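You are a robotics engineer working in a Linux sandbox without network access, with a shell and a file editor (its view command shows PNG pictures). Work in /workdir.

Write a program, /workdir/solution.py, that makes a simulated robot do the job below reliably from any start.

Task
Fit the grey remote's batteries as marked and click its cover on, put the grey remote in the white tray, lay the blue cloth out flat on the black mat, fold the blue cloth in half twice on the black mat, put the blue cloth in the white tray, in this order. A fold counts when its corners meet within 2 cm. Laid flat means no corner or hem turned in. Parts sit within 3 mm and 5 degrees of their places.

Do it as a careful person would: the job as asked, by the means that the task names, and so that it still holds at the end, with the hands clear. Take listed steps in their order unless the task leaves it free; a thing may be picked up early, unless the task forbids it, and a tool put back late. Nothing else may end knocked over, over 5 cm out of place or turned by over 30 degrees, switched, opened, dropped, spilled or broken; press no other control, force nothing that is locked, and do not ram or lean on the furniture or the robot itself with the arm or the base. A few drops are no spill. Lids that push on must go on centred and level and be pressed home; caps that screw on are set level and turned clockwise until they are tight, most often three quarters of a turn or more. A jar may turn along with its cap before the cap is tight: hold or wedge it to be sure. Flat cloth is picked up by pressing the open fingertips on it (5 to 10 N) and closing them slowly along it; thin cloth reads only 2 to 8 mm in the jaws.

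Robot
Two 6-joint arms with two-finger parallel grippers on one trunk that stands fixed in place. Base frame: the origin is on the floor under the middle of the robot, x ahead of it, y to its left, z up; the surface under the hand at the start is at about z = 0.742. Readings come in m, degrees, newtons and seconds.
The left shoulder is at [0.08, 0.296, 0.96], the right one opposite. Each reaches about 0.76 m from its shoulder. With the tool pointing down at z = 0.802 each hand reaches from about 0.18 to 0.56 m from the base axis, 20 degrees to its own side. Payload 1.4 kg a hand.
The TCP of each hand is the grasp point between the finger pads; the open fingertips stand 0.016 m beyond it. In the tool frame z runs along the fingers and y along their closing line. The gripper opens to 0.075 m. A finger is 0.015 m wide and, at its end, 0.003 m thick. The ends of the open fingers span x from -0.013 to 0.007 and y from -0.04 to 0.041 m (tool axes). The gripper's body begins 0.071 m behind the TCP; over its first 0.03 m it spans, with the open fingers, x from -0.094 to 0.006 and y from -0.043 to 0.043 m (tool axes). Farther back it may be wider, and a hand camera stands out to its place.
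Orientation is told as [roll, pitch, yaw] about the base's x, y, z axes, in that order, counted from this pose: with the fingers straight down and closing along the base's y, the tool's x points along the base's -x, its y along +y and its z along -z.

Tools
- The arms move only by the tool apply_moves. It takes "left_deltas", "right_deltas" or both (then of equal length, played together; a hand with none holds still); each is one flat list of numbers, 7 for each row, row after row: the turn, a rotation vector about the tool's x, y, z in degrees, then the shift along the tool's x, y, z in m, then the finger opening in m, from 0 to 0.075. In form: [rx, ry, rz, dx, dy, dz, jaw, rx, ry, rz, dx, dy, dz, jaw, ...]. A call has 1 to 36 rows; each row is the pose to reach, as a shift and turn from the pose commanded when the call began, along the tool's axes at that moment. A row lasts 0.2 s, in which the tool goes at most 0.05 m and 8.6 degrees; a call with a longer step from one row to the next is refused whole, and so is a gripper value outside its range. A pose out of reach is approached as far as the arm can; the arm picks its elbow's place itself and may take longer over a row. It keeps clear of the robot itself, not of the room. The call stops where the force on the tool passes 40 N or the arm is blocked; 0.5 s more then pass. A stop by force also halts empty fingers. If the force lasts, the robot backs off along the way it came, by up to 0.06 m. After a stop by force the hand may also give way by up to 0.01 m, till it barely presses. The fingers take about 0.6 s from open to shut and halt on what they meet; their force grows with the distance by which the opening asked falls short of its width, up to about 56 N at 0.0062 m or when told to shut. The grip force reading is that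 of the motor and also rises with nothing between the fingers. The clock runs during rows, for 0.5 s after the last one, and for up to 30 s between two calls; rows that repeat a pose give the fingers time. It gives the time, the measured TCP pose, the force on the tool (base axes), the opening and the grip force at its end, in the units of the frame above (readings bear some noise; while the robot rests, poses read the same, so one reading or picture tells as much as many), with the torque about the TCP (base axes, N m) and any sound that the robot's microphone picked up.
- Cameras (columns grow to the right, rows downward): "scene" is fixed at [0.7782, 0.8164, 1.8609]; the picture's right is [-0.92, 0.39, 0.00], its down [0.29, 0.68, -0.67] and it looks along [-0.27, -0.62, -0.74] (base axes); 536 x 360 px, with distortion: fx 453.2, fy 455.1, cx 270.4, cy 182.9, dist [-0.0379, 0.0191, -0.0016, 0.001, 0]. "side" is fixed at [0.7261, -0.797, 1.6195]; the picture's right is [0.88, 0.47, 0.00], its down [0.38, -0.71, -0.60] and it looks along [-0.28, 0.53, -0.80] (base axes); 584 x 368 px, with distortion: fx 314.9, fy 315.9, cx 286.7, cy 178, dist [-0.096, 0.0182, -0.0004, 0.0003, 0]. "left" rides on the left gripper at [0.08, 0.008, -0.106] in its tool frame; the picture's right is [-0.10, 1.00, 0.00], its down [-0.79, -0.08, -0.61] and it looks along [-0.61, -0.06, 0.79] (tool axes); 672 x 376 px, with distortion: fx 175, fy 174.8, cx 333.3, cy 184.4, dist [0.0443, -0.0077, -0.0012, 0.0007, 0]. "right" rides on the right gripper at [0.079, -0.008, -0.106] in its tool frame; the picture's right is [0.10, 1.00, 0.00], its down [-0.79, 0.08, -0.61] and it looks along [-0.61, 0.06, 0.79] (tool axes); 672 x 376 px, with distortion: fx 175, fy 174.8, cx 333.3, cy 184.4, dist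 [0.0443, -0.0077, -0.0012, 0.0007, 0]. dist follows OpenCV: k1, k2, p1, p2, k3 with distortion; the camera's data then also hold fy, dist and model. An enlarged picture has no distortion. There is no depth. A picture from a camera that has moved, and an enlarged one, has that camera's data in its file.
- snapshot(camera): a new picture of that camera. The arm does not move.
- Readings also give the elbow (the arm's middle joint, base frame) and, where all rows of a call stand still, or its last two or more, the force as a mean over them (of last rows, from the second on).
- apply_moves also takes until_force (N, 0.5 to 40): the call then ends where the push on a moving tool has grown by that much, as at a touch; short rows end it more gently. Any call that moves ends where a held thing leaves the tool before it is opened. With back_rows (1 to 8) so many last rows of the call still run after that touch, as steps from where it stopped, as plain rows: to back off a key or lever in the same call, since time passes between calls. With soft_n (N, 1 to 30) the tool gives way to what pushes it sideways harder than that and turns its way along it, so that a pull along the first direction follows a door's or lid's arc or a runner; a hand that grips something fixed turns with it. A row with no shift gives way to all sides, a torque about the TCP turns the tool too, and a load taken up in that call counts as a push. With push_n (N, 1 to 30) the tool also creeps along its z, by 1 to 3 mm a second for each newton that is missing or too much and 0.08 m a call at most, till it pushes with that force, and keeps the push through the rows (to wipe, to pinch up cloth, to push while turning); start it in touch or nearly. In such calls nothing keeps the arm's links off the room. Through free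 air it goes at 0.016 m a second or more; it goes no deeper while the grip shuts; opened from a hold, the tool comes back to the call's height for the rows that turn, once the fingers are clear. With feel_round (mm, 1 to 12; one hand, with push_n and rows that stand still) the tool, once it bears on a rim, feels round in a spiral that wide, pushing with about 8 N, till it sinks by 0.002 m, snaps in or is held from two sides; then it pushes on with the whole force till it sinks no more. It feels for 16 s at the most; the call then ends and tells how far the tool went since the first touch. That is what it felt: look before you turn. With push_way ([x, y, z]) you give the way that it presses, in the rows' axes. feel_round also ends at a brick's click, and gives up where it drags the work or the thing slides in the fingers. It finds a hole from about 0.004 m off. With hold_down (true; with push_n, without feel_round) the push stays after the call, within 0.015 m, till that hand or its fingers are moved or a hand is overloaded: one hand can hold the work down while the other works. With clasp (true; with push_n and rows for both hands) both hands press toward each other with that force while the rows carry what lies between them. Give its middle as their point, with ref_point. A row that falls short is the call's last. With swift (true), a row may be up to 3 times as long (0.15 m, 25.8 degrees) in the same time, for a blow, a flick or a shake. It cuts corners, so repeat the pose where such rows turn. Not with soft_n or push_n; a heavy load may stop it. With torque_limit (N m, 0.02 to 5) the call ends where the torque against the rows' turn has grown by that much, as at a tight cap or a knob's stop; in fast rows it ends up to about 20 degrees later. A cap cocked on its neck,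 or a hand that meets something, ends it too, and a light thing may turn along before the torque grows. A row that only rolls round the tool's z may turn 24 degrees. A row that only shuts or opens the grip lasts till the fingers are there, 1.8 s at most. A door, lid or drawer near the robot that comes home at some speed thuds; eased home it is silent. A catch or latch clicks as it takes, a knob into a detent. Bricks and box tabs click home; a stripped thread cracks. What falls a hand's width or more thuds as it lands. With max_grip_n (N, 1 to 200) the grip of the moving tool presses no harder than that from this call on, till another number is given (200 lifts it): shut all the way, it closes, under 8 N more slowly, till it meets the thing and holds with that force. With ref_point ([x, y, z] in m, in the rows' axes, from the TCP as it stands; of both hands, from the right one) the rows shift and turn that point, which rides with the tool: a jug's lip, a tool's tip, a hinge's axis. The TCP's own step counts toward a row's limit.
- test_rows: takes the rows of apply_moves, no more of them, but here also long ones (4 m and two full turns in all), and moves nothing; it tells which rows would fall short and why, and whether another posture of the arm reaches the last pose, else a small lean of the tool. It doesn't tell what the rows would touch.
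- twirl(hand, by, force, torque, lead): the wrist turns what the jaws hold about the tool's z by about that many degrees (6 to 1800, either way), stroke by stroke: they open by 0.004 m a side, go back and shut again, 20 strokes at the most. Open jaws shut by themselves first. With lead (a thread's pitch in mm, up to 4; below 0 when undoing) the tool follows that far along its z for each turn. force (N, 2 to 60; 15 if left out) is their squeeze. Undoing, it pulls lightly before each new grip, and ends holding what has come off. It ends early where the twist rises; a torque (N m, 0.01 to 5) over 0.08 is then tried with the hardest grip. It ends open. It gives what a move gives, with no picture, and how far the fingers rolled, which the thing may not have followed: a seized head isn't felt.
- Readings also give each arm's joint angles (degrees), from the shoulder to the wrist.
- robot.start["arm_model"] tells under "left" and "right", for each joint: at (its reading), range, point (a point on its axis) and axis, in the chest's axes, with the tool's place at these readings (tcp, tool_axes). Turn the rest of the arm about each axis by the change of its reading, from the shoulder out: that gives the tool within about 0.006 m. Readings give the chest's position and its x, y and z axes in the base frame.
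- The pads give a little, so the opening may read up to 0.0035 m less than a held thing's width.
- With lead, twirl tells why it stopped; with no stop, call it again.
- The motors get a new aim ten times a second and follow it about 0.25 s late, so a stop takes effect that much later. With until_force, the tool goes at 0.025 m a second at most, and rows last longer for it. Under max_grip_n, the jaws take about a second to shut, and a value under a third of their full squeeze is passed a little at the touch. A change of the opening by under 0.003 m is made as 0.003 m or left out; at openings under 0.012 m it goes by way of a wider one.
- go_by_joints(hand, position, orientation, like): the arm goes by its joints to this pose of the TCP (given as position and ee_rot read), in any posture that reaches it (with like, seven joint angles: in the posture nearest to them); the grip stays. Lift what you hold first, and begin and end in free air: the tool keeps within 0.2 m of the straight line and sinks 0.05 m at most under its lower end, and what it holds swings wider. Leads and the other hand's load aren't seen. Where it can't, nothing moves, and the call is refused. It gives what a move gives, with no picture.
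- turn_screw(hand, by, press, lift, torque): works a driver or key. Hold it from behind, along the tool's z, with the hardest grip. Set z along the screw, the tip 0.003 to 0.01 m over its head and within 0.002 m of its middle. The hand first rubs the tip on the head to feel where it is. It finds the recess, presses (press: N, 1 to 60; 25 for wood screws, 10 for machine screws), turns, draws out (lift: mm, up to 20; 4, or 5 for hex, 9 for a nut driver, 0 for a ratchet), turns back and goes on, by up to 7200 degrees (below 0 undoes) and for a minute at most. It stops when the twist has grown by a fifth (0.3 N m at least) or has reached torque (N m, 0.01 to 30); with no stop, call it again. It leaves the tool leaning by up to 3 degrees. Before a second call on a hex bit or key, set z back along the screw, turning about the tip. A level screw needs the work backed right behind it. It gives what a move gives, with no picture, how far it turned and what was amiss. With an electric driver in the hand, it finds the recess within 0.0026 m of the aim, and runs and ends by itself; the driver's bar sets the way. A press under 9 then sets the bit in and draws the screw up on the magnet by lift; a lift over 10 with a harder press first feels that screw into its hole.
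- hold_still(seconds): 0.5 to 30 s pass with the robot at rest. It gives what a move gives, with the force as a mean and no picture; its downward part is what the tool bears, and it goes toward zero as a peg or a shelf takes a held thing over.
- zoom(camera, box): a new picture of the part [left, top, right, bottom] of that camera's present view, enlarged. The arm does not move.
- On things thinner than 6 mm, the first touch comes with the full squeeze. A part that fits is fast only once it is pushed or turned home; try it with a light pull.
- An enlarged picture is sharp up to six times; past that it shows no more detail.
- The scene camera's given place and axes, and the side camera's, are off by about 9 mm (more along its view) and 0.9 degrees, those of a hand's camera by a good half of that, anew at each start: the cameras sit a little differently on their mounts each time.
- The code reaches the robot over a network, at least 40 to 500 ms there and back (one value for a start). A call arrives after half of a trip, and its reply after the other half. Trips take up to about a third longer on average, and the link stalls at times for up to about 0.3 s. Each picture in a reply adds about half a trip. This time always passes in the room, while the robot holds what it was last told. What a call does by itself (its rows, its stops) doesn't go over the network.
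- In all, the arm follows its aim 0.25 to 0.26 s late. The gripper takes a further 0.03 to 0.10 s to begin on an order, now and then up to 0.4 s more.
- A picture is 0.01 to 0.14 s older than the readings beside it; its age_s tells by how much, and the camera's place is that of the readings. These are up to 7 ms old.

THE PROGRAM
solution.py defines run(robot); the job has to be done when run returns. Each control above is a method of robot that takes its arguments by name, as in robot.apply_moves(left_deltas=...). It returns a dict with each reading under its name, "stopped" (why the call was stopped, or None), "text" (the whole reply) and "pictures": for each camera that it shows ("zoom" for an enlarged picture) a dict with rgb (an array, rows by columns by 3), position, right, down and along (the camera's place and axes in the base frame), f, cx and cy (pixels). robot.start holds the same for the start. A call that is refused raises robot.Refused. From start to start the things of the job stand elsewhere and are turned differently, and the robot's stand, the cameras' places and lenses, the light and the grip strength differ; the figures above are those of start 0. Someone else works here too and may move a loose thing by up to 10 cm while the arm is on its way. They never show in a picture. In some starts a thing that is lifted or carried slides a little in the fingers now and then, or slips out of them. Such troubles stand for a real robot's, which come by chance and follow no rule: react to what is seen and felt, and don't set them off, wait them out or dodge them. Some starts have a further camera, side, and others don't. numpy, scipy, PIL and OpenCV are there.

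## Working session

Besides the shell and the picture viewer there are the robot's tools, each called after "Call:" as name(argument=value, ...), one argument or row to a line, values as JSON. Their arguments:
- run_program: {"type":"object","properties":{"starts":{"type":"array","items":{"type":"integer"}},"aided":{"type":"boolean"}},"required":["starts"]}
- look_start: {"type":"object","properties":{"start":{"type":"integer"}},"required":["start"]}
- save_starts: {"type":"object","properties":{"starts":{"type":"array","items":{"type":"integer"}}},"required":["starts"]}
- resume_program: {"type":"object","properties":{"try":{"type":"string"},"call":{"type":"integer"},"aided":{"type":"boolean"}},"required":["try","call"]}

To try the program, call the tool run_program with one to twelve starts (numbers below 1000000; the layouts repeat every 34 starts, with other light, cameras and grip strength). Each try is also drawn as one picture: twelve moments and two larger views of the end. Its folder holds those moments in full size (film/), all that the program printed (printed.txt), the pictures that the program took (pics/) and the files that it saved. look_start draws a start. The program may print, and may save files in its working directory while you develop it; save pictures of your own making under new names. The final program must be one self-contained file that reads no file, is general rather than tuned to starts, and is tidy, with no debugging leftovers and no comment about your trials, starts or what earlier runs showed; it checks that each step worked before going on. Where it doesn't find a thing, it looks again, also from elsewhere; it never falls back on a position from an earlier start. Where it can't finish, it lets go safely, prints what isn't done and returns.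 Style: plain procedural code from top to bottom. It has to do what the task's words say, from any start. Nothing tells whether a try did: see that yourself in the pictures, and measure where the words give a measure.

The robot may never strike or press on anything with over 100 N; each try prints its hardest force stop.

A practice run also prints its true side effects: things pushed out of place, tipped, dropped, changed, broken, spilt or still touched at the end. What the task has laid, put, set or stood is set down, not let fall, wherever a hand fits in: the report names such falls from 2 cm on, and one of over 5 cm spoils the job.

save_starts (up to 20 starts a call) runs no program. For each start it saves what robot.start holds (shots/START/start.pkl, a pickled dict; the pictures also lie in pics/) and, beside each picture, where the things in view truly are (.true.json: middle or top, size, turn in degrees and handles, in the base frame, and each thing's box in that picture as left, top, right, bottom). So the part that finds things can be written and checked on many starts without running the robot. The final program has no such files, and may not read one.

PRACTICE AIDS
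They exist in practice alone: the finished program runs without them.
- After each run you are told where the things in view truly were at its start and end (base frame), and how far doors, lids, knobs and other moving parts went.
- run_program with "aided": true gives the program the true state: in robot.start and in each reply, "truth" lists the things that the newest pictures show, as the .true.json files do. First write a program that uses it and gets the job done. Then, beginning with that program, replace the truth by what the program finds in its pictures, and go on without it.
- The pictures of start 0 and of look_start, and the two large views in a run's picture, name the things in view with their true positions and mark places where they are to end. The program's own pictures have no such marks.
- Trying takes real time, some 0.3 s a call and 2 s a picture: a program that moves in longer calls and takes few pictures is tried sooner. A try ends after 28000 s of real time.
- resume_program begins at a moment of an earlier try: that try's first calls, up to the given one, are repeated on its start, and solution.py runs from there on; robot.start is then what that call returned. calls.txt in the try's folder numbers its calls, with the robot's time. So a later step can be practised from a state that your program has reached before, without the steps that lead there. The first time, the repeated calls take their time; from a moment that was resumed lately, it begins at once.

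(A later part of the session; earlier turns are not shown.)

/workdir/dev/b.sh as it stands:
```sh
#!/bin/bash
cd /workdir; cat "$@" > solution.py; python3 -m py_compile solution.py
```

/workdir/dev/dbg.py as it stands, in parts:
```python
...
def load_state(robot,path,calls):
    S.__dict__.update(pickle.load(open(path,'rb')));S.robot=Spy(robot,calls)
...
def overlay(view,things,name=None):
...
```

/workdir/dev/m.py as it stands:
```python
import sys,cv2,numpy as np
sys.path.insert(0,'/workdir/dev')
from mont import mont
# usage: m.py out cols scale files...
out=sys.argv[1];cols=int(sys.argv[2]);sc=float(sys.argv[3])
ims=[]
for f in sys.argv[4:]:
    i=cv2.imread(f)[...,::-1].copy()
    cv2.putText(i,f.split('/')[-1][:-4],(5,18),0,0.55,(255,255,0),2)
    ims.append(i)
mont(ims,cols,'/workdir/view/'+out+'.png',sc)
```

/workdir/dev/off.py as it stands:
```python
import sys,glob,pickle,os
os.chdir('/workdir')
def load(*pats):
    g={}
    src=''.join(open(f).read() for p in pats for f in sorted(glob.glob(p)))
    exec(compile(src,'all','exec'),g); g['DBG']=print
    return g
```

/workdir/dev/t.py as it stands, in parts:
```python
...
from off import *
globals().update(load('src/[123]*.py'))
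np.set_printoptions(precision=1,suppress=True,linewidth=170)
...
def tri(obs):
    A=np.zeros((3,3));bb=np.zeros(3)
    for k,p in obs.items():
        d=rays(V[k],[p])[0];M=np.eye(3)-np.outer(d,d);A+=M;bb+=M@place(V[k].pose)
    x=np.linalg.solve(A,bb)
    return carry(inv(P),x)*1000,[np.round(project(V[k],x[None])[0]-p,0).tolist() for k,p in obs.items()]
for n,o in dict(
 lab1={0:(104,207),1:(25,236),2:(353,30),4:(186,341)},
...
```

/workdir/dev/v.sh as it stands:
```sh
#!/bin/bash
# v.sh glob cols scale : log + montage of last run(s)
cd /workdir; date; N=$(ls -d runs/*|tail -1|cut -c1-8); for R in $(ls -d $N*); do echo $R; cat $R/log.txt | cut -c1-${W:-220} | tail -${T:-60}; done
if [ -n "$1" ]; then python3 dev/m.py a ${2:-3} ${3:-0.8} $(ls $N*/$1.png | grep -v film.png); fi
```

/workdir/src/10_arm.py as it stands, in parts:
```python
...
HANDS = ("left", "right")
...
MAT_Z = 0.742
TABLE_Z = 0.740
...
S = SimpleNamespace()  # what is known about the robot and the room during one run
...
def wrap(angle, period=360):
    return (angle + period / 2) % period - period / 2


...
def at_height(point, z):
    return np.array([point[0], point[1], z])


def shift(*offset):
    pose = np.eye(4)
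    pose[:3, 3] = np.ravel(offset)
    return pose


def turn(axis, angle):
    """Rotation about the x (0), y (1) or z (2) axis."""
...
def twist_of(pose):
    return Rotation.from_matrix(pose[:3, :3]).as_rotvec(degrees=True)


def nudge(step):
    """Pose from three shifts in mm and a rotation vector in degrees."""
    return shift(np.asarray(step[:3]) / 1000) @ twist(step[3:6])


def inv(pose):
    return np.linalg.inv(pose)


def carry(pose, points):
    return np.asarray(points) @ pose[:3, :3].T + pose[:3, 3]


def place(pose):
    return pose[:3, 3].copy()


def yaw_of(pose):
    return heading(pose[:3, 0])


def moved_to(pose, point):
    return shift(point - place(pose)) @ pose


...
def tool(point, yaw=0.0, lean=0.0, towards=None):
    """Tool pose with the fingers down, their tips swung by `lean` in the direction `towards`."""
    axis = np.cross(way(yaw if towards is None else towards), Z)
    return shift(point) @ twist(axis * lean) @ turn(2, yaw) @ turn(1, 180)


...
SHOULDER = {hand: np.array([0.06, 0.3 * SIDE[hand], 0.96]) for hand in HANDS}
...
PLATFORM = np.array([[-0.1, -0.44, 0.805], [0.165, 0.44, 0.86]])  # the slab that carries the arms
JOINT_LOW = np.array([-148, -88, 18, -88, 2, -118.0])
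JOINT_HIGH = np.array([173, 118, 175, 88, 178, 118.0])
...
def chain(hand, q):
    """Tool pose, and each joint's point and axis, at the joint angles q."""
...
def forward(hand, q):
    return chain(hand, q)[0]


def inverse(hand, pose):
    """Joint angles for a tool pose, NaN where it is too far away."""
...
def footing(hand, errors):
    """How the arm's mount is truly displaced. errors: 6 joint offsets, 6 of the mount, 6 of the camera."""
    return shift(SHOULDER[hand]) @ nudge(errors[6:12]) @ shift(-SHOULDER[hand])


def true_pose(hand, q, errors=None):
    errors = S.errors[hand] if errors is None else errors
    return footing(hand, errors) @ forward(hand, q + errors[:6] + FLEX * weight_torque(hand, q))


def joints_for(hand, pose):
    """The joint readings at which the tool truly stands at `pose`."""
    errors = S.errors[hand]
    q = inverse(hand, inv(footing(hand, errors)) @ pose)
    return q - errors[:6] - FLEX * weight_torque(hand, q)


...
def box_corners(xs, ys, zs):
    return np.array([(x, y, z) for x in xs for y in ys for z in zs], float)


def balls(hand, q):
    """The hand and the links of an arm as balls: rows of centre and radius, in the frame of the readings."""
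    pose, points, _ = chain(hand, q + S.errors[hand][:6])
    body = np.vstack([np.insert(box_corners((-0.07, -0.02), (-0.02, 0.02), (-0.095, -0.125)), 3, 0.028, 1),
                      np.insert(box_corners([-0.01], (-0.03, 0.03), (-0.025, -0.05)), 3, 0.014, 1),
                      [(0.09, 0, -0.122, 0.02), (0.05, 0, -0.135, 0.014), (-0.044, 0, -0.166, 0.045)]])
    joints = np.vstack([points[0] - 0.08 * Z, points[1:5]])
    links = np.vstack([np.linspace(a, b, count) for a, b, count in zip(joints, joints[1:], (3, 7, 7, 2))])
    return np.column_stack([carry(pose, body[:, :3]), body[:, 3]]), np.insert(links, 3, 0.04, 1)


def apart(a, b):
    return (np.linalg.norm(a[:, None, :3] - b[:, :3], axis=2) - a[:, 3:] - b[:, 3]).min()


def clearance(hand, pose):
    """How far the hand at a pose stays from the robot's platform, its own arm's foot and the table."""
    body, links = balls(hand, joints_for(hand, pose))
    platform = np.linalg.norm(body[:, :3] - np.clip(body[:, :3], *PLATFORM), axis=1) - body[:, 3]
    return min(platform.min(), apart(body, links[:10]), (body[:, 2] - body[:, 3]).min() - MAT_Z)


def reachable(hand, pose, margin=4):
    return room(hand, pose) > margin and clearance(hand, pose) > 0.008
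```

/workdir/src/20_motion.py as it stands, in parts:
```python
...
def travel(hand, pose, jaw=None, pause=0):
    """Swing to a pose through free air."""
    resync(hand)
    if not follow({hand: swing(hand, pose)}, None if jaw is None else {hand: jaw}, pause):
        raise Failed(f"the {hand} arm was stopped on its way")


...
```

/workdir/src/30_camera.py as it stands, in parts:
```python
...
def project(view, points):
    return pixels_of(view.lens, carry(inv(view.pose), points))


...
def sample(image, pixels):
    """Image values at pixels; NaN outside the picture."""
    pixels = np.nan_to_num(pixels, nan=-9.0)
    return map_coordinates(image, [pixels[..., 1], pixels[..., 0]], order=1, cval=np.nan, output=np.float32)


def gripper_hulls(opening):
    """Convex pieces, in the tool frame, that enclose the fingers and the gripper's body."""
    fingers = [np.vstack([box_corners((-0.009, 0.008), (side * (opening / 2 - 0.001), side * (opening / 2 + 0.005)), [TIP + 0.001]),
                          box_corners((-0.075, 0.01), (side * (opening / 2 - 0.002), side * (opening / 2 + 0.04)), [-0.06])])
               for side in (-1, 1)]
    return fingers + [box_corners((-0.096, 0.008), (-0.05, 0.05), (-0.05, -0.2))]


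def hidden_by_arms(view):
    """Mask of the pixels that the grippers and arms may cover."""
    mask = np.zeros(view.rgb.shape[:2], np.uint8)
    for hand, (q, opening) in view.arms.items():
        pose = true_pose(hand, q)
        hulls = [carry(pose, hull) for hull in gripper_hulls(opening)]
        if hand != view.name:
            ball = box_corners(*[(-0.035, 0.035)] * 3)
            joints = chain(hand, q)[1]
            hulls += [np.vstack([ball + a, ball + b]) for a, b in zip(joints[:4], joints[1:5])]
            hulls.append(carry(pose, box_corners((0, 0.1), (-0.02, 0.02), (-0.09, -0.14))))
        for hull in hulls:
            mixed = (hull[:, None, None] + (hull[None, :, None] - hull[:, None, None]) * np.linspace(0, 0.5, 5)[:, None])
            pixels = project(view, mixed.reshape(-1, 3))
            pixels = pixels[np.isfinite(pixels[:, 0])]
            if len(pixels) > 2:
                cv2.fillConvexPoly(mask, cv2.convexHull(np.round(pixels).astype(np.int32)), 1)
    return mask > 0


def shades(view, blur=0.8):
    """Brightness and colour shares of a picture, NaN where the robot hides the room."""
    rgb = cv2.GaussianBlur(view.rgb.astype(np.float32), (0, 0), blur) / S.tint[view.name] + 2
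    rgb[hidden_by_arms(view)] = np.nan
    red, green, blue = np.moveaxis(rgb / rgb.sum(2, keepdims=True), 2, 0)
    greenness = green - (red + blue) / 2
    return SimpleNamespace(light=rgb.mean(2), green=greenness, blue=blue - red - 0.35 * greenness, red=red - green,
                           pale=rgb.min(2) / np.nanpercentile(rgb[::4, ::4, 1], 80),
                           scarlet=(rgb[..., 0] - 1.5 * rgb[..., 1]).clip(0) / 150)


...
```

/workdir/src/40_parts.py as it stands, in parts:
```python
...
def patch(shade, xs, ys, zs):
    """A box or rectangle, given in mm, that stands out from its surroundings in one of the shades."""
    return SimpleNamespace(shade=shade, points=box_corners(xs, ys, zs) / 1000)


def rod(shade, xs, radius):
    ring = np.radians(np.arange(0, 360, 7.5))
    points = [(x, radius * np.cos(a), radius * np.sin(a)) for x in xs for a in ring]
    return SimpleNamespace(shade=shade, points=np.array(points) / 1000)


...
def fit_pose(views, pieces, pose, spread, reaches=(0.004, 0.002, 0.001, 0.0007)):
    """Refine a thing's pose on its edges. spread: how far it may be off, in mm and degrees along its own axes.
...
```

```bash
cd /workdir; W=160 dev/v.sh | grep -v calib | cut -c13- | tr '\n' ';'; python3 - <<'EOF'
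import pickle,glob,cv2,numpy as np
rows=[]
for d in sorted(glob.glob('runs/029*')):
    try: v,T,c=pickle.load(open(d+'/data.pkl','rb'))
    except Exception as e: print(d,e);continue
    ims=[cv2.resize(x.rgb[...,::-1],(300,168),interpolation=cv2.INTER_AREA) for x in [v[-3]]+[x[3] for x in c]]
    rows.append(np.hstack(ims+[ims[0]*0]*(5-len(ims))))
cv2.imwrite('view/a.png',np.vstack(rows))
EOF
```

```text
3:55:45 UTC 2026;rt12; STATE cal call 35; grey remote 4; red battery 2; battery cover 3;rt14; STATE cal call 35; grey remote 4; red battery 4; red battery 3; battery cover 0;rt18; STATE cal call 37; grey remote 2; red battery 1; red battery 17; battery cover 4;rt20; STATE cal call 37; grey remote 4; red battery 3; red battery 1; battery cover 4;rt26; STATE cal call 35; grey remote 3; red battery 1; red battery 3; battery cover 30;    >> call 55 ["left hand out of reach, approached as far as the arm can: row 1 (row 1: the arm would meet the robot's body; short by 0.008 m and 0;rt27; STATE cal call 35; grey remote 4; red battery 18; red battery 3; battery cover 0;rt31; STATE cal call 37; grey remote 4; red battery 4; red battery 4; battery cover 2;rt9; STATE cal call 37; grey remote 1; red battery 3; red battery 2; battery cover 2;
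```

View /workdir/view/a.png

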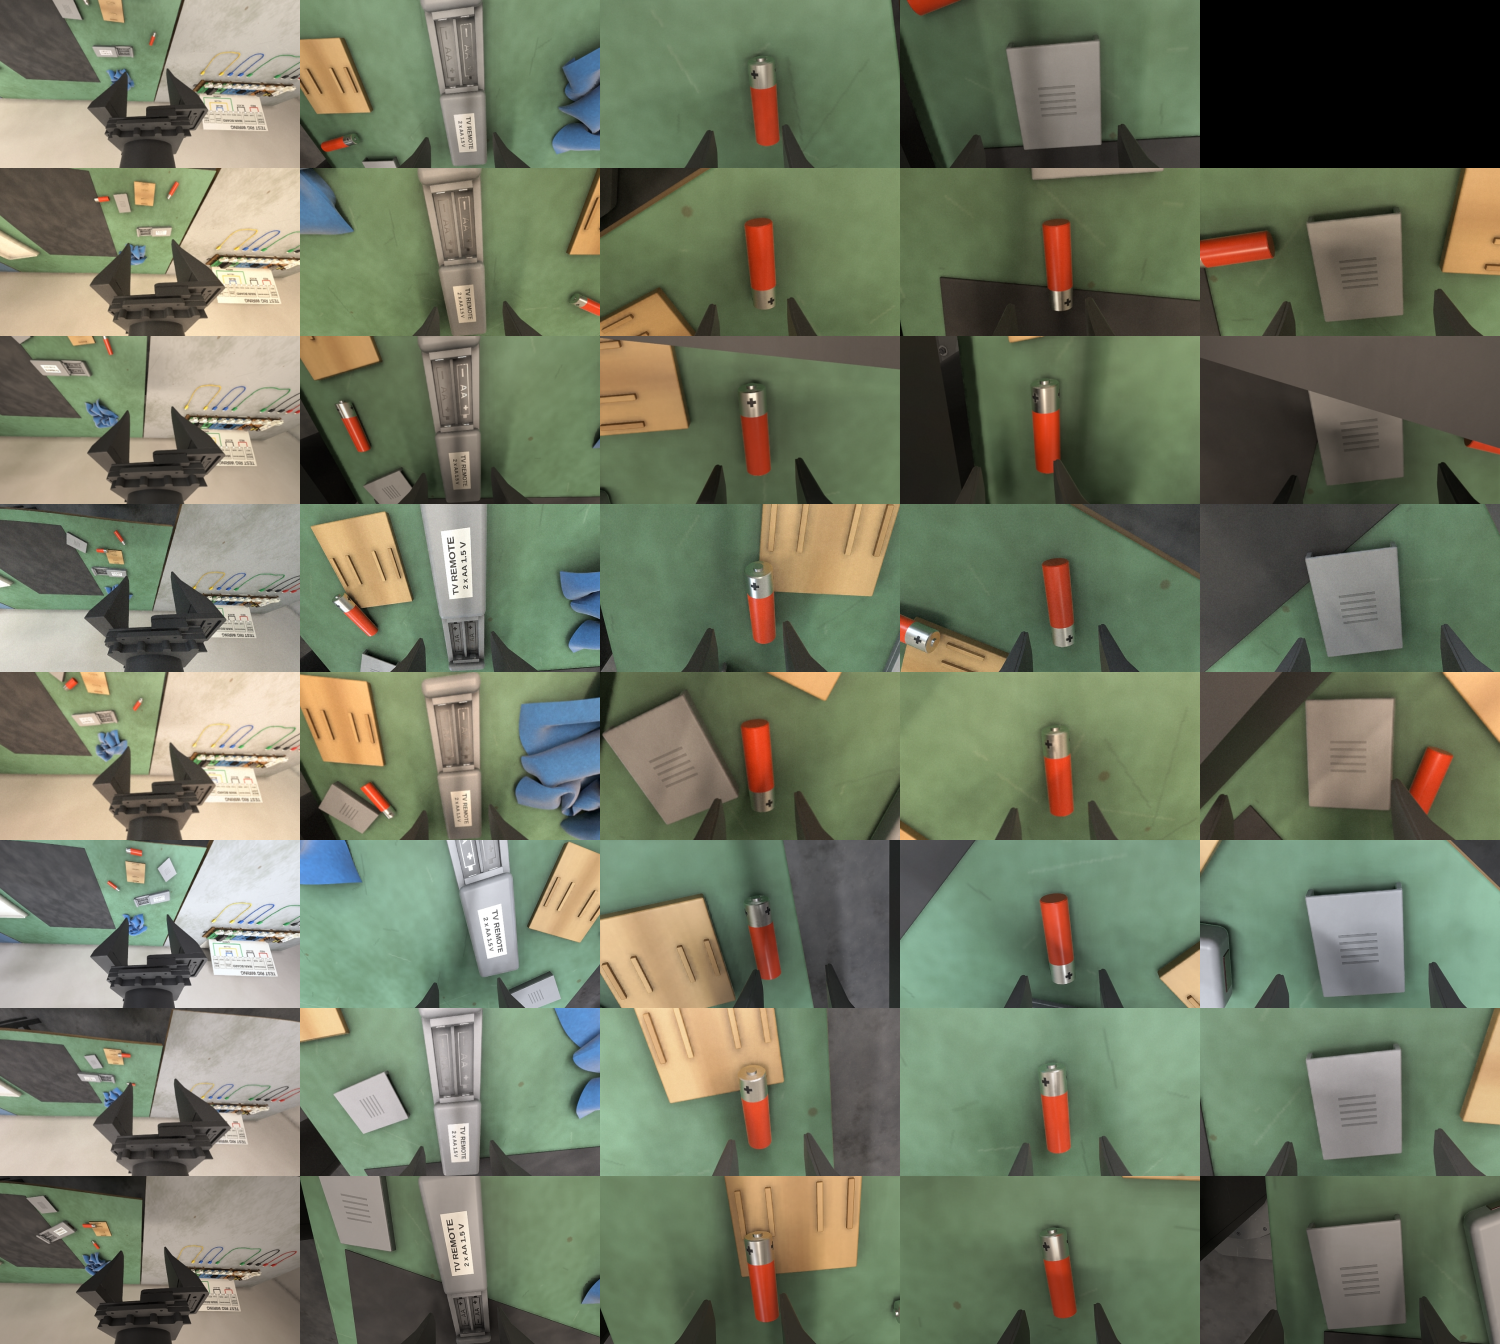

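```bash
cd /workdir; grep ">>" runs/029_start26/log.txt | cut -c1-500; cat > dev/e9.py <<'EOF'
@guard
def run(robot):
    load_state(robot,'/workdir/runs/026_start0/cal.pkl',39); h='left'
    travel(h,tool([.36,.2,.9],0,0),.03,pause=2)
    rng=np.random.default_rng(0);out=[]
    while len(out)<400:
        pose=tool([rng.uniform(.18,.27),rng.uniform(0,.45),rng.uniform(.755,.84)],rng.uniform(-130,130),rng.uniform(-30,0),rng.uniform(-60,60))
        q=inverse(h,pose)
        if np.isnan(q).any() or min((q-JOINT_LOW).min(),(JOINT_HIGH-q).min())<4: continue
        c=clearance(h,true_pose(h,q))
        if not -.012<c<.04: continue
        back=inv(forward(h,S.command[h]))
        rows=[back@moved_to(pose,np.array([.36,pose[1,3],.88])),back@pose]
        r=robot.test_rows(left_deltas=[float(v) for s in rows for v in(*twist_of(s),*place(s),.03)])
        out.append((q,r['text']))
    pickle.dump(out,open('probe.pkl','wb'))
EOF
dev/b.sh src/[1234]*.py dev/dbg.py dev/e9.py
```

```text
[  105|  91]    >> call 55 ["left hand out of reach, approached as far as the arm can: row 1 (row 1: the arm would meet the robot's body; short by 0.008 m and 0.0 degrees)"]
```

Call:
resume_program(
  try="026_start0",
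  call=39,
)

```text
start 0: the program ran to its end; ended at 173 s after 401 calls; force stops 0; side effects: none; picture: runs/030_start0/film.png
truly, at the start (base frame, m): grey remote middle [0.394, 0.238, 0.751], turned -89.0 degrees; red battery middle [0.274, 0.236, 0.747], turned -140.0 degrees; red battery middle [0.474, 0.276, 0.747], turned 5.0 degrees; battery cover middle [0.322, 0.209, 0.746], turned -93.0 degrees; white tray top [0.516, -0.465, 0.744], turned -70.0 degrees; blue cloth middle [0.645, 0.296, 0.763], its own corners [[0.549, 0.357, 0.741], [0.558, 0.257, 0.741], [0.701, 0.225, 0.746], [0.655, 0.39, 0.741]], 23% lying open; black mat top [0.486, -0.08, 0.742], turned -90.0 degrees; battery rest middle [0.319, 0.3, 0.745], turned -90.0 degrees
truly, at the end (base frame, m): grey remote middle [0.394, 0.238, 0.751], turned -89.0 degrees; red battery middle [0.274, 0.236, 0.747], turned -140.0 degrees; red battery middle [0.474, 0.276, 0.747], turned 5.0 degrees; battery cover middle [0.322, 0.209, 0.746], turned -93.0 degrees; white tray top [0.516, -0.465, 0.744], turned -70.0 degrees; blue cloth middle [0.645, 0.296, 0.763], its own corners [[0.549, 0.357, 0.741], [0.558, 0.257, 0.741], [0.701, 0.225, 0.746], [0.655, 0.39, 0.741]], 23% lying open; black mat top [0.486, -0.08, 0.742], turned -90.0 degrees; battery rest middle [0.319, 0.3, 0.745], turned -90.0 degrees; white tray middle [0.516, -0.465, 0.752], turned -70.0 degrees; round lens middle [0.336, -0.755, 0.758], turned -90.0 degrees; round lens middle [0.386, -0.755, 0.758], turned -90.0 degrees
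```

```bash
cd /workdir; dev/v.sh; python3 - <<'EOF'
import pickle,collections,re
o=pickle.load(open('runs/030_start0/probe.pkl','rb'))
c=collections.Counter(re.sub(r'[-\d.]+','#',t)[:330] for q,t in o)
for k,v in c.most_common(6): print(v,k)
EOF
```

```text
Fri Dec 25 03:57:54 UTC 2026
runs/030_start0
328 every row is in reach
35 left hand would fall short: row # (row #: the arm would meet the robot's body; short by # m and # degrees; no clear posture reaches the last pose from here; it does with the tool turned by [#, #, #] degrees about the base axes)
14 left hand would fall short: row # (row #: joint # at its end (# is at the shoulder); short by # m and # degrees; another posture of the arm reaches the last pose)
12 left hand would fall short: row # (row #: the arm would meet the robot's body; short by # m and # degrees; no clear posture reaches the last pose from here)
7 left hand would fall short: row #, # (row #: joint # at its end (# is at the shoulder); short by # m and # degrees; another posture of the arm reaches the last pose)
2 left hand would fall short: row #, # (row #: joint # at its end (# is at the shoulder); short by # m and # degrees; no clear posture reaches the last pose from here)cat: runs/030_start0/log.txt: No such file or directory
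```

```bash
cd /workdir; cat > dev/t2.py <<'EOF'
import sys,re;sys.path.insert(0,'/workdir/dev')
from off import *
globals().update(load('src/[1234]*.py'))
np.set_printoptions(precision=3,suppress=True,linewidth=150)
S.__dict__.update(pickle.load(open('runs/026_start0/cal.pkl','rb')));S.errors['left']*=0
o=pickle.load(open('runs/030_start0/probe.pkl','rb'));R=[]
for q,t in o:
    if 'joint' in t: continue
    b,l=balls('left',q);pl=np.linalg.norm(b[:,:3]-np.clip(b[:,:3],*PLATFORM),axis=1)-b[:,3]
    m=re.search(r'short by ([\d.]+)',t)
    R.append(('body' in t,pl[:8].min(),pl[8:12].min(),pl[12:14].min(),apart(b,l[:10]),apart(l[10:],l[:4]),float(m.group(1)) if m else 0,*q))
R=np.array(R);B=R[R[:,0]>0];G=R[R[:,0]==0]
np.set_printoptions(precision=0)
print(np.c_[B[:,1:7]*1000,B[:,7:]][np.argsort(-B[:,1:5].min(1))][:16]);print('good percentiles',np.percentile(G[:,1:6]*1000,[0,1,3,10],axis=0))
EOF
python3 dev/t2.py
```

```text
[[  10.   10.  111.  103.  130.    4.  -38.   17.  138.   46.   92.   79.]
 [   9.   15.   99.  159.  150.   13.   57.   15.  133.   28.   82.  -68.]
 [  19.    8.   93.   83.   88.    4.   27.    2.  151.   31.   68.  -96.]
 [   7.   13.  100.  115.  126.   16.   51.    7.  143.   32.   90.  -71.]
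 [   7.   19.  106.  181.  173.    7.   55.   28.  120.   40.   81.  -64.]
 [   3.   31.  110.  167.  158.   15.   57.   20.  130.   30.   87.  -71.]
 [  15.   -1.  114.   72.  108.    6.  -27.   16.  141.   53.   91.   95.]
 [  -2.   -2.   -2.  138.  128.    7.   48.   19.  142.   19.   90.   97.]
 [  36.   -3.  114.   98.  115.    8.   54.   -1.  143.   41.   88.  -76.]
 [  -3.   26.  104.  113.  116.   16.   44.    9.  146.   26.   88.  -82.]
 [  -3.   15.   91.   46.   51.   18.   14.   -6.  160.   26.   90. -104.]
 [   0.   -4.   16.   25.   89.    7.   26.    8.  153.   22.   88.  -27.]
 [  -4.   -1.   89.   71.   97.   22.    9.   21.  147.   40.   81. -109.]
 [  47.   -4.   85.  131.  151.    6.   34.   15.  132.   50.   76.   85.]
 [  -4.   22.   97.   81.   91.   13.   21.   16.  152.   26.   94.  -98.]
 [  36.   -4.   46.   78.  165.    8.   45.   21.  126.   39.   67.   -7.]]
good percentiles [[ -4. -11.  -3.  -6.  56.]
 [  3.  -9.   6.   2.  66.]
 [  7.  -6.  13.  14.  74.]
 [ 18.   2.  25.  36.  98.]]
```

```bash
cd /workdir; cat > dev/t2.py <<'EOF'
import sys,re;sys.path.insert(0,'/workdir/dev')
from off import *
globals().update(load('src/[1234]*.py'))
np.set_printoptions(precision=3,suppress=True,linewidth=150)
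o=[(forward('left',q),'body' in t) for q,t in pickle.load(open('runs/030_start0/probe.pkl','rb')) if 'joint' not in t]
T=np.array([p for p,_ in o]);bad=np.array([b for _,b in o])
def cl(v):
    B=np.vstack([np.insert(box_corners((v[0],v[1]),(-v[2],v[2]),[v[3]]),3,20,1),np.insert(box_corners((v[4],v[5]),(-v[6],v[6]),[v[7]]),3,14,1),[(v[8],8,v[9],20),(-44,0,-130,45)]])/1000
    P=np.einsum('nij,kj->nki',T[:,:3,:3],B[:,:3])+T[:,None,:3,3]
    return (np.linalg.norm(P-np.clip(P,*PLATFORM),axis=2)-B[:,3]).min(1)*1000
v0=np.array([-70,-20,45,-95,-40,-5,30,-45,90,-122.])
f=least_squares(lambda v:np.r_[np.where(bad,cl(v)+1,1-cl(v)).clip(0)*np.where(bad,3,1),(v-v0)/15],v0)
print(f.x.round());c=cl(f.x);print(np.sort(c[bad])[-6:],np.sort(c[~bad])[:10])
EOF
python3 dev/t2.py
```

```text
[ -78.  -15.   25.  -81.  -52.    1.   20.  -31.   89. -128.]
[-0.561 -0.411 -0.062  0.254  1.012  1.71 ] [-12.459  -7.639  -6.348  -4.92   -4.879  -4.778  -4.566  -3.941  -1.913  -1.869]
```

```bash
cd /workdir; python3 - <<'EOF'
s=open('src/10_arm.py').read()
a=s.index('def balls(');b=s.index('def apart(')
s=s[:a]+'''def balls(hand, q):
    """The hand and the links of an arm as balls: rows of centre and radius."""
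    pose, points, _ = chain(hand, q)
    body = np.vstack([np.insert(box_corners((-0.078, -0.015), (-0.027, 0.027), (-0.081, -0.125)), 3, 0.021, 1),
                      np.insert(box_corners((-0.052, 0), (-0.024, 0.024), [-0.032]), 3, 0.014, 1),
                      [(0.09, 0, -0.125, 0.02), (0.05, 0, -0.135, 0.014), (-0.044, 0, -0.166, 0.045)]])
    joints = np.vstack([points[0] - 0.08 * Z, points[1:5]])
    links = np.vstack([np.linspace(a, b, count) for a, b, count in zip(joints, joints[1:], (3, 7, 7, 2))])
    return np.column_stack([carry(pose, body[:, :3]), body[:, 3]]), np.insert(links, 3, 0.04, 1)


'''+s[b:]
a=s.index('    body, links = balls(hand, joints_for');b=s.index('def reachable(')
s=s[:a]+'''    q, gaps = joints_for(hand, pose), []
    for body, links in (balls(hand, q), balls(hand, q + S.errors[hand][:6])):
        platform = np.linalg.norm(body[:, :3] - np.clip(body[:, :3], *PLATFORM), axis=1) - body[:, 3]
        gaps += [platform.min(), apart(body, links[:10]), (body[:, 2] - body[:, 3]).min() - MAT_Z]
    return min(gaps)


'''+s[b:]
s=s.replace("clearance(hand, pose) > 0.008","clearance(hand, pose) > 0.006")
open('src/10_arm.py','w').write(s)
s=open('src/30_camera.py').read()
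a=s.index('def hidden_by_arms(');b=s.index('def shades(')
s=s[:a]+'''def cover_up(mask, view, hull):
    """Mark the pixels that a convex body hides."""
    mixed = hull[:, None, None] + (hull[None, :, None] - hull[:, None, None]) * np.linspace(0, 0.5, 7)[:, None]
    pixels = project(view, mixed.reshape(-1, 3))
    pixels = pixels[np.isfinite(pixels[:, 0])]
    if len(pixels) > 2:
        cv2.fillConvexPoly(mask, cv2.convexHull(np.round(pixels).astype(np.int32)), 1)


def hidden_by_robot(view):
    """Mask of the pixels that the grippers, the arms and their platform may hide."""
    mask = np.zeros(view.rgb.shape[:2], np.uint8)
    for hand, (q, opening) in view.arms.items():
        pose = true_pose(hand, q)
        hulls = [carry(pose, hull) for hull in gripper_hulls(opening)]
        if hand != view.name:
            ball = box_corners(*[(-0.035, 0.035)] * 3)
            joints = chain(hand, q)[1]
            hulls += [np.vstack([ball + a, ball + b]) for a, b in zip(joints[:4], joints[1:5])]
            hulls.append(carry(pose, box_corners((0, 0.1), (-0.02, 0.02), (-0.09, -0.14))))
        else:
            hulls += [carry(footing(hand, S.errors[hand]), box_corners((0.05, 0.167), (y, y + 0.11), PLATFORM[:, 2]))
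                      for y in np.arange(-0.44, 0.4, 0.11)]
        for hull in hulls:
            cover_up(mask, view, hull)
    return mask > 0


'''+s[b:]
s=s.replace('hidden_by_arms','hidden_by_robot')
open('src/30_camera.py','w').write(s)
EOF
cat >> src/40_parts.py <<'EOF'
# The remote and the cover have their origin under their middle, a battery in its middle with x toward plus.
BAY = 0.043  # the middle of the bay, along the remote
SLOT = 0.009  # each slot's distance from the remote's middle line
LABEL = patch("pale", (-51.9, -8.8), (-11, 11), [22])
REMOTE = [LABEL, patch("pale", (12.5, 16.8), (-16.5, 16.5), [17.3]), patch("pale", (69.2, 73.5), (-16.5, 16.5), [17.3]),
          patch("pale", (17, 69), (-1.35, 1.35), [12]), patch("pale", (12, 74), (17, 23.5), [10.7]),
          patch("pale", (12, 74), (-17, -23.5), [10.7])]
COVER = [patch("pale", (-30.5, 30.5), (-24, 24), [11.4])]
BATTERY = [rod("scarlet", (-25, 10.5), 7.15)]


# ---------------------------------------------------------------- finding the things on the table

CELL = 0.002
TABLE = np.stack([*np.meshgrid(np.arange(0.12, 0.8, CELL), np.arange(-0.74, 0.7, CELL))], -1)


def overhead(views, z):
    """Maps of the table as from above, at the height z: where it looks grey, red or white. 0 where unknown."""
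    grid = np.dstack([TABLE, np.full(TABLE.shape[:2], z)])
    layers = []
    for view in views:
        if not hasattr(view, "seen"):
            view.seen = shades(view)
        pixels = project(view, grid)
        light, green, blue, red = (sample(getattr(view.seen, name), pixels) for name in ("light", "green", "blue", "red"))
        if (green > 0.05).sum() < 500:
            continue
        light /= np.median(light[green > 0.05])
        grey = np.minimum((0.045 - np.abs(green)) / 0.015, np.minimum((0.075 + blue) / 0.02, (light - 0.72) / 0.12))
        kinds = np.clip([grey, (red - 0.22) / 0.08, np.log(light) / 0.4 - 0.8], -1, 1)
        weight = np.isfinite(light) * np.where(np.nan_to_num(blue) > 0.075, 0.1, 1) * (2 if view.name in HANDS else 1)
        layers.append((np.nan_to_num(kinds) * weight, weight))
    return (sum(kinds for kinds, _ in layers) / (sum(weight for _, weight in layers) + 0.2)).astype(np.float32)


def stencil(boxes, yaw):
    """A kernel that adds up the means over boxes, each given as (x0, x1, half width, weight) in metres."""
    reach = max(np.hypot(max(-x0, x1), half) for x0, x1, half, _ in boxes) // CELL + 1
    steps = np.arange(-reach, reach + 1) * CELL
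    x, y = np.moveaxis(np.stack(np.meshgrid(steps, steps), -1) @ turn(2, yaw)[:2, :2], 2, 0)
    masks = [np.clip(np.minimum(np.minimum(x - x0, x1 - x), half - np.abs(y)) / CELL + 0.5, 0, 1) for x0, x1, half, _ in boxes]
    return sum(mask / mask.sum() * box[3] for mask, box in zip(masks, boxes)).astype(np.float32)


def best_match(parts, yaws, allowed, z):
    """The pose and score of the best fit of (map, boxes) pairs among the allowed cells."""
    rows, columns = np.nonzero(allowed)
    window = np.s_[max(rows.min() - 90, 0):rows.max() + 90, max(columns.min() - 90, 0):columns.max() + 90]
    best = (None, -np.inf)
    for yaw in yaws:
        scores = sum(cv2.filter2D(image[window], -1, stencil(boxes, yaw), borderType=cv2.BORDER_CONSTANT) for image, boxes in parts)
        _, score, _, (i, j) = cv2.minMaxLoc(scores, allowed[window].astype(np.uint8))
        if score > best[1]:
            best = (shift(*TABLE[window][j, i], z) @ turn(2, yaw), score)
    return best


def within(pose, half_x, half_y):
    """The table's cells inside a rectangle about a pose."""
    return (np.abs((TABLE - pose[:2, 3]) @ turn(2, yaw_of(pose))[:2, :2]) < [half_x, half_y]).all(2)


def spot_remote(views, allowed):
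    grey, _, white = overhead(views, TABLE_Z + 0.02)
    parts = [(grey, [(-0.085, 0.085, 0.024, 1.6), (-0.093, 0.093, 0.033, -1.4)]),
             (white, [(-0.052, -0.009, 0.011, 0.6), (-0.075, 0.075, 0.021, -0.6)])]
    return best_match(parts, range(0, 360, 5), allowed, TABLE_Z)


def spot_cover(views, allowed, remote):
    grey = np.where(within(remote, 0.088, 0.027), -1, overhead(views, TABLE_Z + 0.011)[0]).astype(np.float32)
    return best_match([(grey, [(-0.0305, 0.0305, 0.024, 1.4), (-0.039, 0.039, 0.032, -1.2)])], range(0, 180, 5), allowed, TABLE_Z)


def spot_battery(views, allowed):
    grey, red, _ = overhead(views, TABLE_Z + 0.008)
    parts = [(red, [(-0.025, 0.0105, 0.007, 0.85), (-0.031, 0.017, 0.012, -0.7)]), (grey, [(0.011, 0.024, 0.006, 0.04)])]
    return best_match(parts, range(0, 360, 10), allowed, TABLE_Z + 0.007)


EOF
cat > dev/t2.py <<'EOF'
import sys,re,time;sys.path.insert(0,'/workdir/dev')
from off import *
globals().update(load('src/[1234]*.py','dev/dbg.py'))
np.set_printoptions(precision=1,suppress=True,linewidth=150)
ims=[]
def err(p,T,per=360):
    q,y,_=min(T,key=lambda t:np.linalg.norm(t[0][:2]-p[:2,3]));return np.r_[(p[:2,3]-q[:2])*1000,wrap(yaw_of(p)-y,per)].round()
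for d in sorted(glob.glob('runs/029*')):
    S.__dict__.update(pickle.load(open(d+'/cal.pkl','rb')));V,T,C=pickle.load(open(d+'/data.pkl','rb'));t=time.time()
    V=[v for v in V if v.name!='side']
    al=(np.linalg.norm(TABLE-SHOULDER['left'][:2],axis=2)<.58)&(TABLE[...,0]>.17)&(TABLE[...,1]<S.mat[1,3]+.56)
    r,s=spot_remote(V,al);c,s2=spot_cover(V,al,r);b,s3=spot_battery(V,al);al2=al&~within(b,.03,.012);b2,s4=spot_battery(V,al2);al3=al2&~within(b2,.03,.012)
    print(d[9:],err(r,T['grey remote']),'%.2f'%s,err(c,T['battery cover'],180),'%.2f'%s2,err(b,T['red battery']),'%.2f'%s3,err(b2,T['red battery']),'%.2f'%s4,'| none %.2f %.2f %.2f'%(spot_remote(V,al&~within(r,.12,.06))[1],spot_cover(V,al&~within(c,.05,.05),r)[1],spot_battery(V,al3)[1]),round(time.time()-t))
    ims.append((np.moveaxis(overhead(V,.751),0,2)[330:700,:290,[0,2,1]]*127+128).astype(np.uint8))
cv2.imwrite('view/a.png',np.vstack([np.hstack(ims[:4]),np.hstack(ims[4:])]))
EOF
OMP_NUM_THREADS=1 python3 dev/t2.py
```

```text
start12 [   1.    1. -179.] 1.27 [ 2.  0. -1.] 0.91 [3. 1. 5.] 0.52 [ -97. -141.  115.] 0.16 | none 0.47 0.41 0.16 6
start14 [  0.   3. 179.] 1.11 [1. 1. 1.] 1.02 [-0.  2. -1.] 0.66 [-1.  3.  3.] 0.56 | none 0.49 0.48 0.27 6
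start18 [  -2.   -0. -179.] 1.40 [-2.  1. -3.] 0.95 [ 1. 10. -3.] 0.61 [-0. -2. -1.] 0.49 | none 0.54 0.40 0.49 6
start20 [ -4.   2. 176.] 1.14 [0. 2. 2.] 1.01 [ 1.  1. -3.] 0.68 [ 3.  1. -9.] 0.55 | none 0.48 0.44 0.25 6
start26 [  1.   1. 180.] 1.23 [236.  59. -38.] 0.50 [ 1.  1. -0.] 0.63 [ 1. -0. -1.] 0.42 | none 0.38 0.41 0.19 6
start27 [ -1.  -1. 176.] 1.11 [-1.  1.  0.] 0.96 [ 1. -1.  3.] 0.65 [ 1.  1. -1.] 0.53 | none 0.60 0.43 0.22 7
start31 [  -2.    0. -173.] 1.08 [ 1.  0. -1.] 1.00 [2. 3. 5.] 0.53 [0. 4. 1.] 0.40 | none 0.57 0.50 0.21 6
start9 [ -1.   4. 179.] 1.13 [ 2.  2. -1.] 1.02 [ 2.  2. -3.] 0.55 [ 4. -1. -5.] 0.53 | none 0.52 0.41 0.26 6
```

View /workdir/view/a.png

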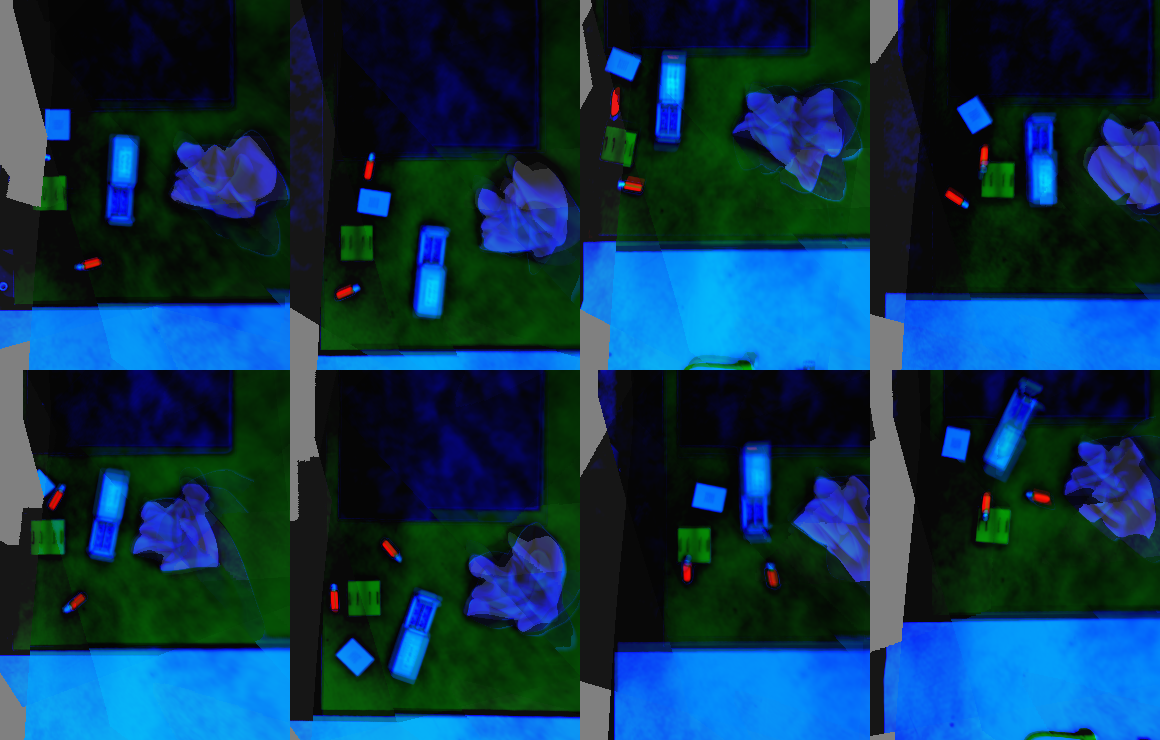

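```bash
cd /workdir; cat > dev/t2.py <<'EOF'
import sys,re,time;sys.path.insert(0,'/workdir/dev')
from off import *
globals().update(load('src/[1234]*.py','dev/dbg.py'))
np.set_printoptions(precision=1,suppress=True,linewidth=150)
ims=[]
for d in sorted(glob.glob('runs/029*')):
    S.__dict__.update(pickle.load(open(d+'/cal.pkl','rb')));V,T,C=pickle.load(open(d+'/data.pkl','rb'));t=time.time();o=[];row=[]
    for n,p,yaw,v in C:
        M,pose,sp={'g':(REMOTE,shift(at_height(p,p[2]-.011))@turn(2,yaw+180),(4,4,3,1,1,4)),'r':(BATTERY,shift(p)@turn(2,yaw),(4,4,4,.01,8,8)),'b':(COVER,shift(at_height(p,.74))@turn(2,yaw),(4,4,3,1.5,1.5,4))}[n[0]]
        f,s=fit_pose([v],M,pose@nudge([2,-2,0,0,0,2]),sp,(.006,.004,.002,.001,.0007));e=inv(pose)@f
        o.append('%s %s %s %.2f'%(n[0],place(e)*1000,twist_of(e),s))
        c=np.nan_to_num(project(v,place(f)[None])[0]).astype(int);row.append(cv2.copyMakeBorder(overlay(v,[(f,M)]),300,300,300,300,0)[c[1]+150:c[1]+450,c[0]+210:c[0]+390])
    print(d[9:],' | '.join(o),round(time.time()-t,1));ims.append(np.hstack(row+[row[0]*0]*(4-len(row))))
cv2.imwrite('view/a.png',np.vstack([np.hstack(ims[i:i+2]) for i in(0,2,4,6)]))
EOF
OMP_NUM_THREADS=1 python3 dev/t2.py
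```

```text
start12 g [-0.5 -2.4  2.9] [-0.4  0.5 -0.1] 0.67 | r [-7.3 -3.8 -4.5] [ 0.  -1.1 -0.1] 0.75 | b [-2.3 -1.2 -2.1] [-0.5  1.4 -0.2] 0.96 0.2
start14 g [-2.5  3.   3.4] [-0.3  1.2 -0. ] 0.67 | r [ 4.4  3.3 -4.8] [-0.   1.2  0.1] 0.86 | r [ 4.   1.4 -4.2] [ 0.1 -6.  -0.5] 0.84 | b [-3.8 -0.5 -0.9] [-0.2  1.4  0.4] 0.96 0.4
start18 g [-1.   0.5  3.2] [-0.2  1.1 -0.1] 0.54 | r [-3.6  1.3 -6.5] [ 0.1 -7.4 -0.7] 0.86 | r [-4.8  1.4 -3.6] [  0.2 -13.   -2.8] 0.79 | b [ 0.1  0.2 -0.7] [-2.5 -0.6 -0.2] 0.72 0.4
start20 g [-1.3  1.3  1.9] [-0.2 -0.1 -0. ] 0.79 | r [-5.5 -1.8 -5.9] [  0.3 -17.7   0. ] 0.74 | r [ 6.8 -0.2 -6.5] [-0.   2.6 -0.2] 0.86 | b [ 2.3 -2.8 -0.5] [-2.1 -1.3  0.3] 0.97 0.3
start26 g [-0.2 -0.4  3.4] [-0.1  1.   0.3] 0.63 | r [ 2.9  0.5 -6.1] [-0.1  5.2 -0. ] 0.81 | r [-5.7 -0.4 -5.9] [ 0.  -2.4 -0.4] 0.84 | b [-1.4  2.4 -0.7] [ 1.6 -0.6  0.7] 0.92 0.3
start27 g [ 1.1 -4.  -3.7] [1.1 0.8 1.6] 0.05 | r [-5.9  0.5 -4.6] [-0.  1. -0.] 0.78 | r [ 7.7 -1.9 -6.7] [-0.1  3.6 -0.7] 0.83 | b [ 4.8  0.2 -0.4] [ 0.4 -1.7 -0.4] 0.97 0.3
start31 g [-0.7 -1.   3.1] [ 0.2  1.3 -0.3] 0.78 | r [-6.4  1.4 -6.7] [  0.3 -14.7   0.4] 0.76 | r [-4.5  0.8 -3.7] [ 0.  -0.8 -0. ] 0.84 | b [ 1.7  0.7 -0.8] [ 0.2 -1.3  0.5] 0.96 0.3
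start9 g [0.  0.1 1.5] [-0.5 -1.   0.4] 0.84 | r [-4.8 -0.5 -3.5] [ 0.  -1.  -0.1] 0.75 | r [-4.9  1.5 -6.1] [ 0.  -0.7  0.4] 0.85 | b [ 1.9 -0.  -2.1] [ 0.4 -1.3  0.4] 0.96 0.3
```

View /workdir/view/a.png

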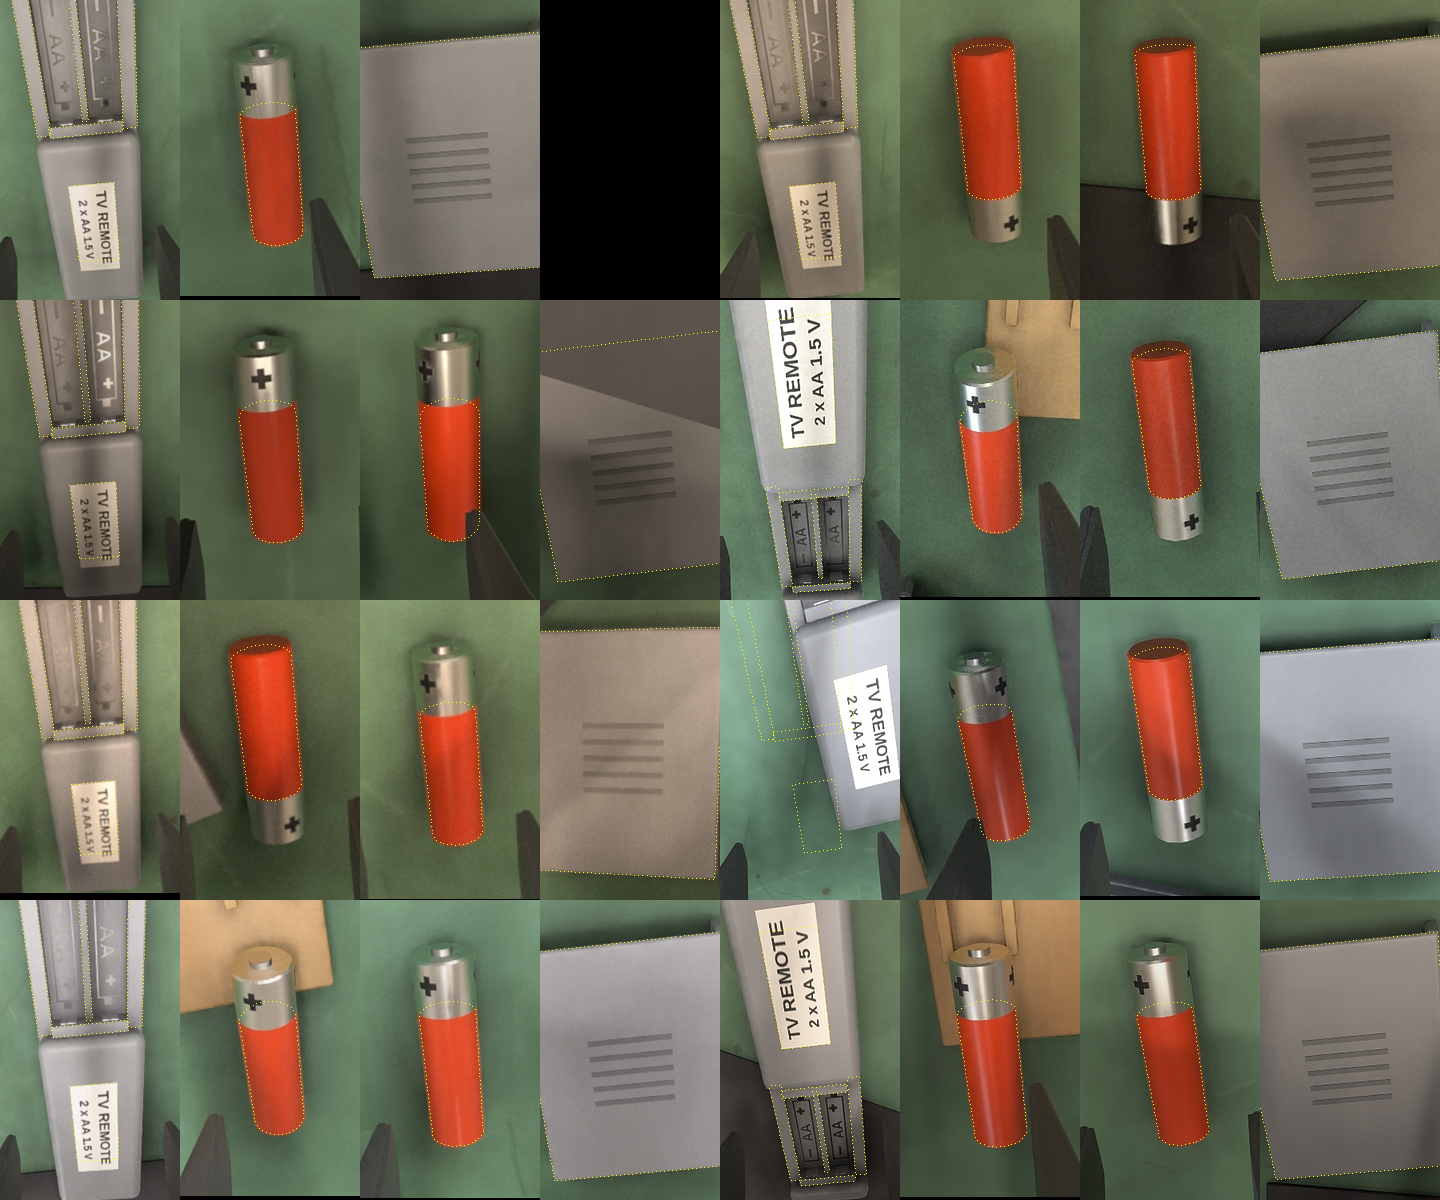

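```bash
cd /workdir; cat > dev/t2.py <<'EOF'
exec(open('/workdir/dev/t.py').read().split('for n,o in dict')[0].replace("'src/[123]*.py'","'src/[1234]*.py','dev/dbg.py'"))
np.set_printoptions(precision=2)
V=[pickle.load(open(D+'cov%d.view'%k,'rb')) for k in range(5)];P=shift(at_height(C,.74))@turn(2,c['yaw']+my)
for n,o in dict(c1={1:(146,98),4:(170,248)},c2={1:(260,353),4:(353,363)},c3={1:(525,339),2:(190,336),4:(475,223)},c4={1:(474,75),2:(411,286),3:(199,99),4:(278,66)},
  f3={1:(540,322),4:(486,203)},f4={1:(488,76),3:(233,66),4:(308,57)},
  s1={1:(294,177),2:(380,79),4:(263,231)},s5={1:(408,281),2:(259,209),4:(376,244)},scratch={0:(297,195),1:(120,70)}).items(): print(n,*tri(o))
W_=[pickle.load(open(D+'all%d.view'%k,'rb')) for k in range(5)]
for v in V+W_:
    try:
        f,s=fit_pose([v],COVER,P,(4,4,3,1.5,1.5,4));print('one',place(inv(P)@f)*1000,s)
    except Exception as e: pass
f,s=fit_pose(V[1:]+W_,COVER,P,(4,4,3,1.5,1.5,4));print('all',place(inv(P)@f)*1000,s)
for k,v in enumerate(W_):
    m=S.mat;r=fit_pose([v],[patch('green',(-210,210),(-210,210),[0])],m,(4,4,4,1,1,1))
EOF
OMP_NUM_THREADS=1 python3 dev/t2.py 2>&1 | head -30
```

```text
c1 [ 28.26 -21.9   14.12] [[1.0, -1.0], [0.0, 1.0]]
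c2 [29.61 24.85 12.9 ] [[1.0, -1.0], [0.0, 1.0]]
c3 [-30.05  24.77  13.03] [[-0.0, -2.0], [-0.0, 1.0], [1.0, 1.0]]
c4 [-30.46 -22.01  13.03] [[-2.0, -1.0], [-3.0, 1.0], [-4.0, 1.0], [2.0, 0.0]]
f3 [-32.39  23.74   6.09] [[-0.0, 0.0], [-0.0, -0.0]]
f4 [-29.72 -21.13   1.15] [[-3.0, 2.0], [-6.0, -3.0], [3.0, 2.0]]
s1 [ 7.61 -8.51 13.8 ] [[-2.0, -2.0], [-1.0, 2.0], [1.0, 1.0]]
s5 [-8.19 11.39 13.27] [[-1.0, -2.0], [-1.0, 1.0], [0.0, 1.0]]
scratch [-764.1    14.64 1136.71] [[nan, nan], [nan, nan]]
one [0. 0. 0.] 0.0
one [ 0.59  2.04 -0.47] 0.9177489177489178
one [-0.68  0.17 -0.97] 0.9943820224719101
one [1.14 0.06 0.55] 0.06666666666666667
one [ 2.17  0.73 -1.29] 0.8620689655172413
one [0. 0. 0.] 0.0
one [ 1.21  1.96 -1.31] 0.9365079365079365
one [-0.16  0.72 -0.45] 1.0
one [0. 0. 0.] 0.0
one [ 1.9   0.42 -1.33] 0.9583333333333334
all [-0.11  1.4   1.09] 0.452755905511811
```

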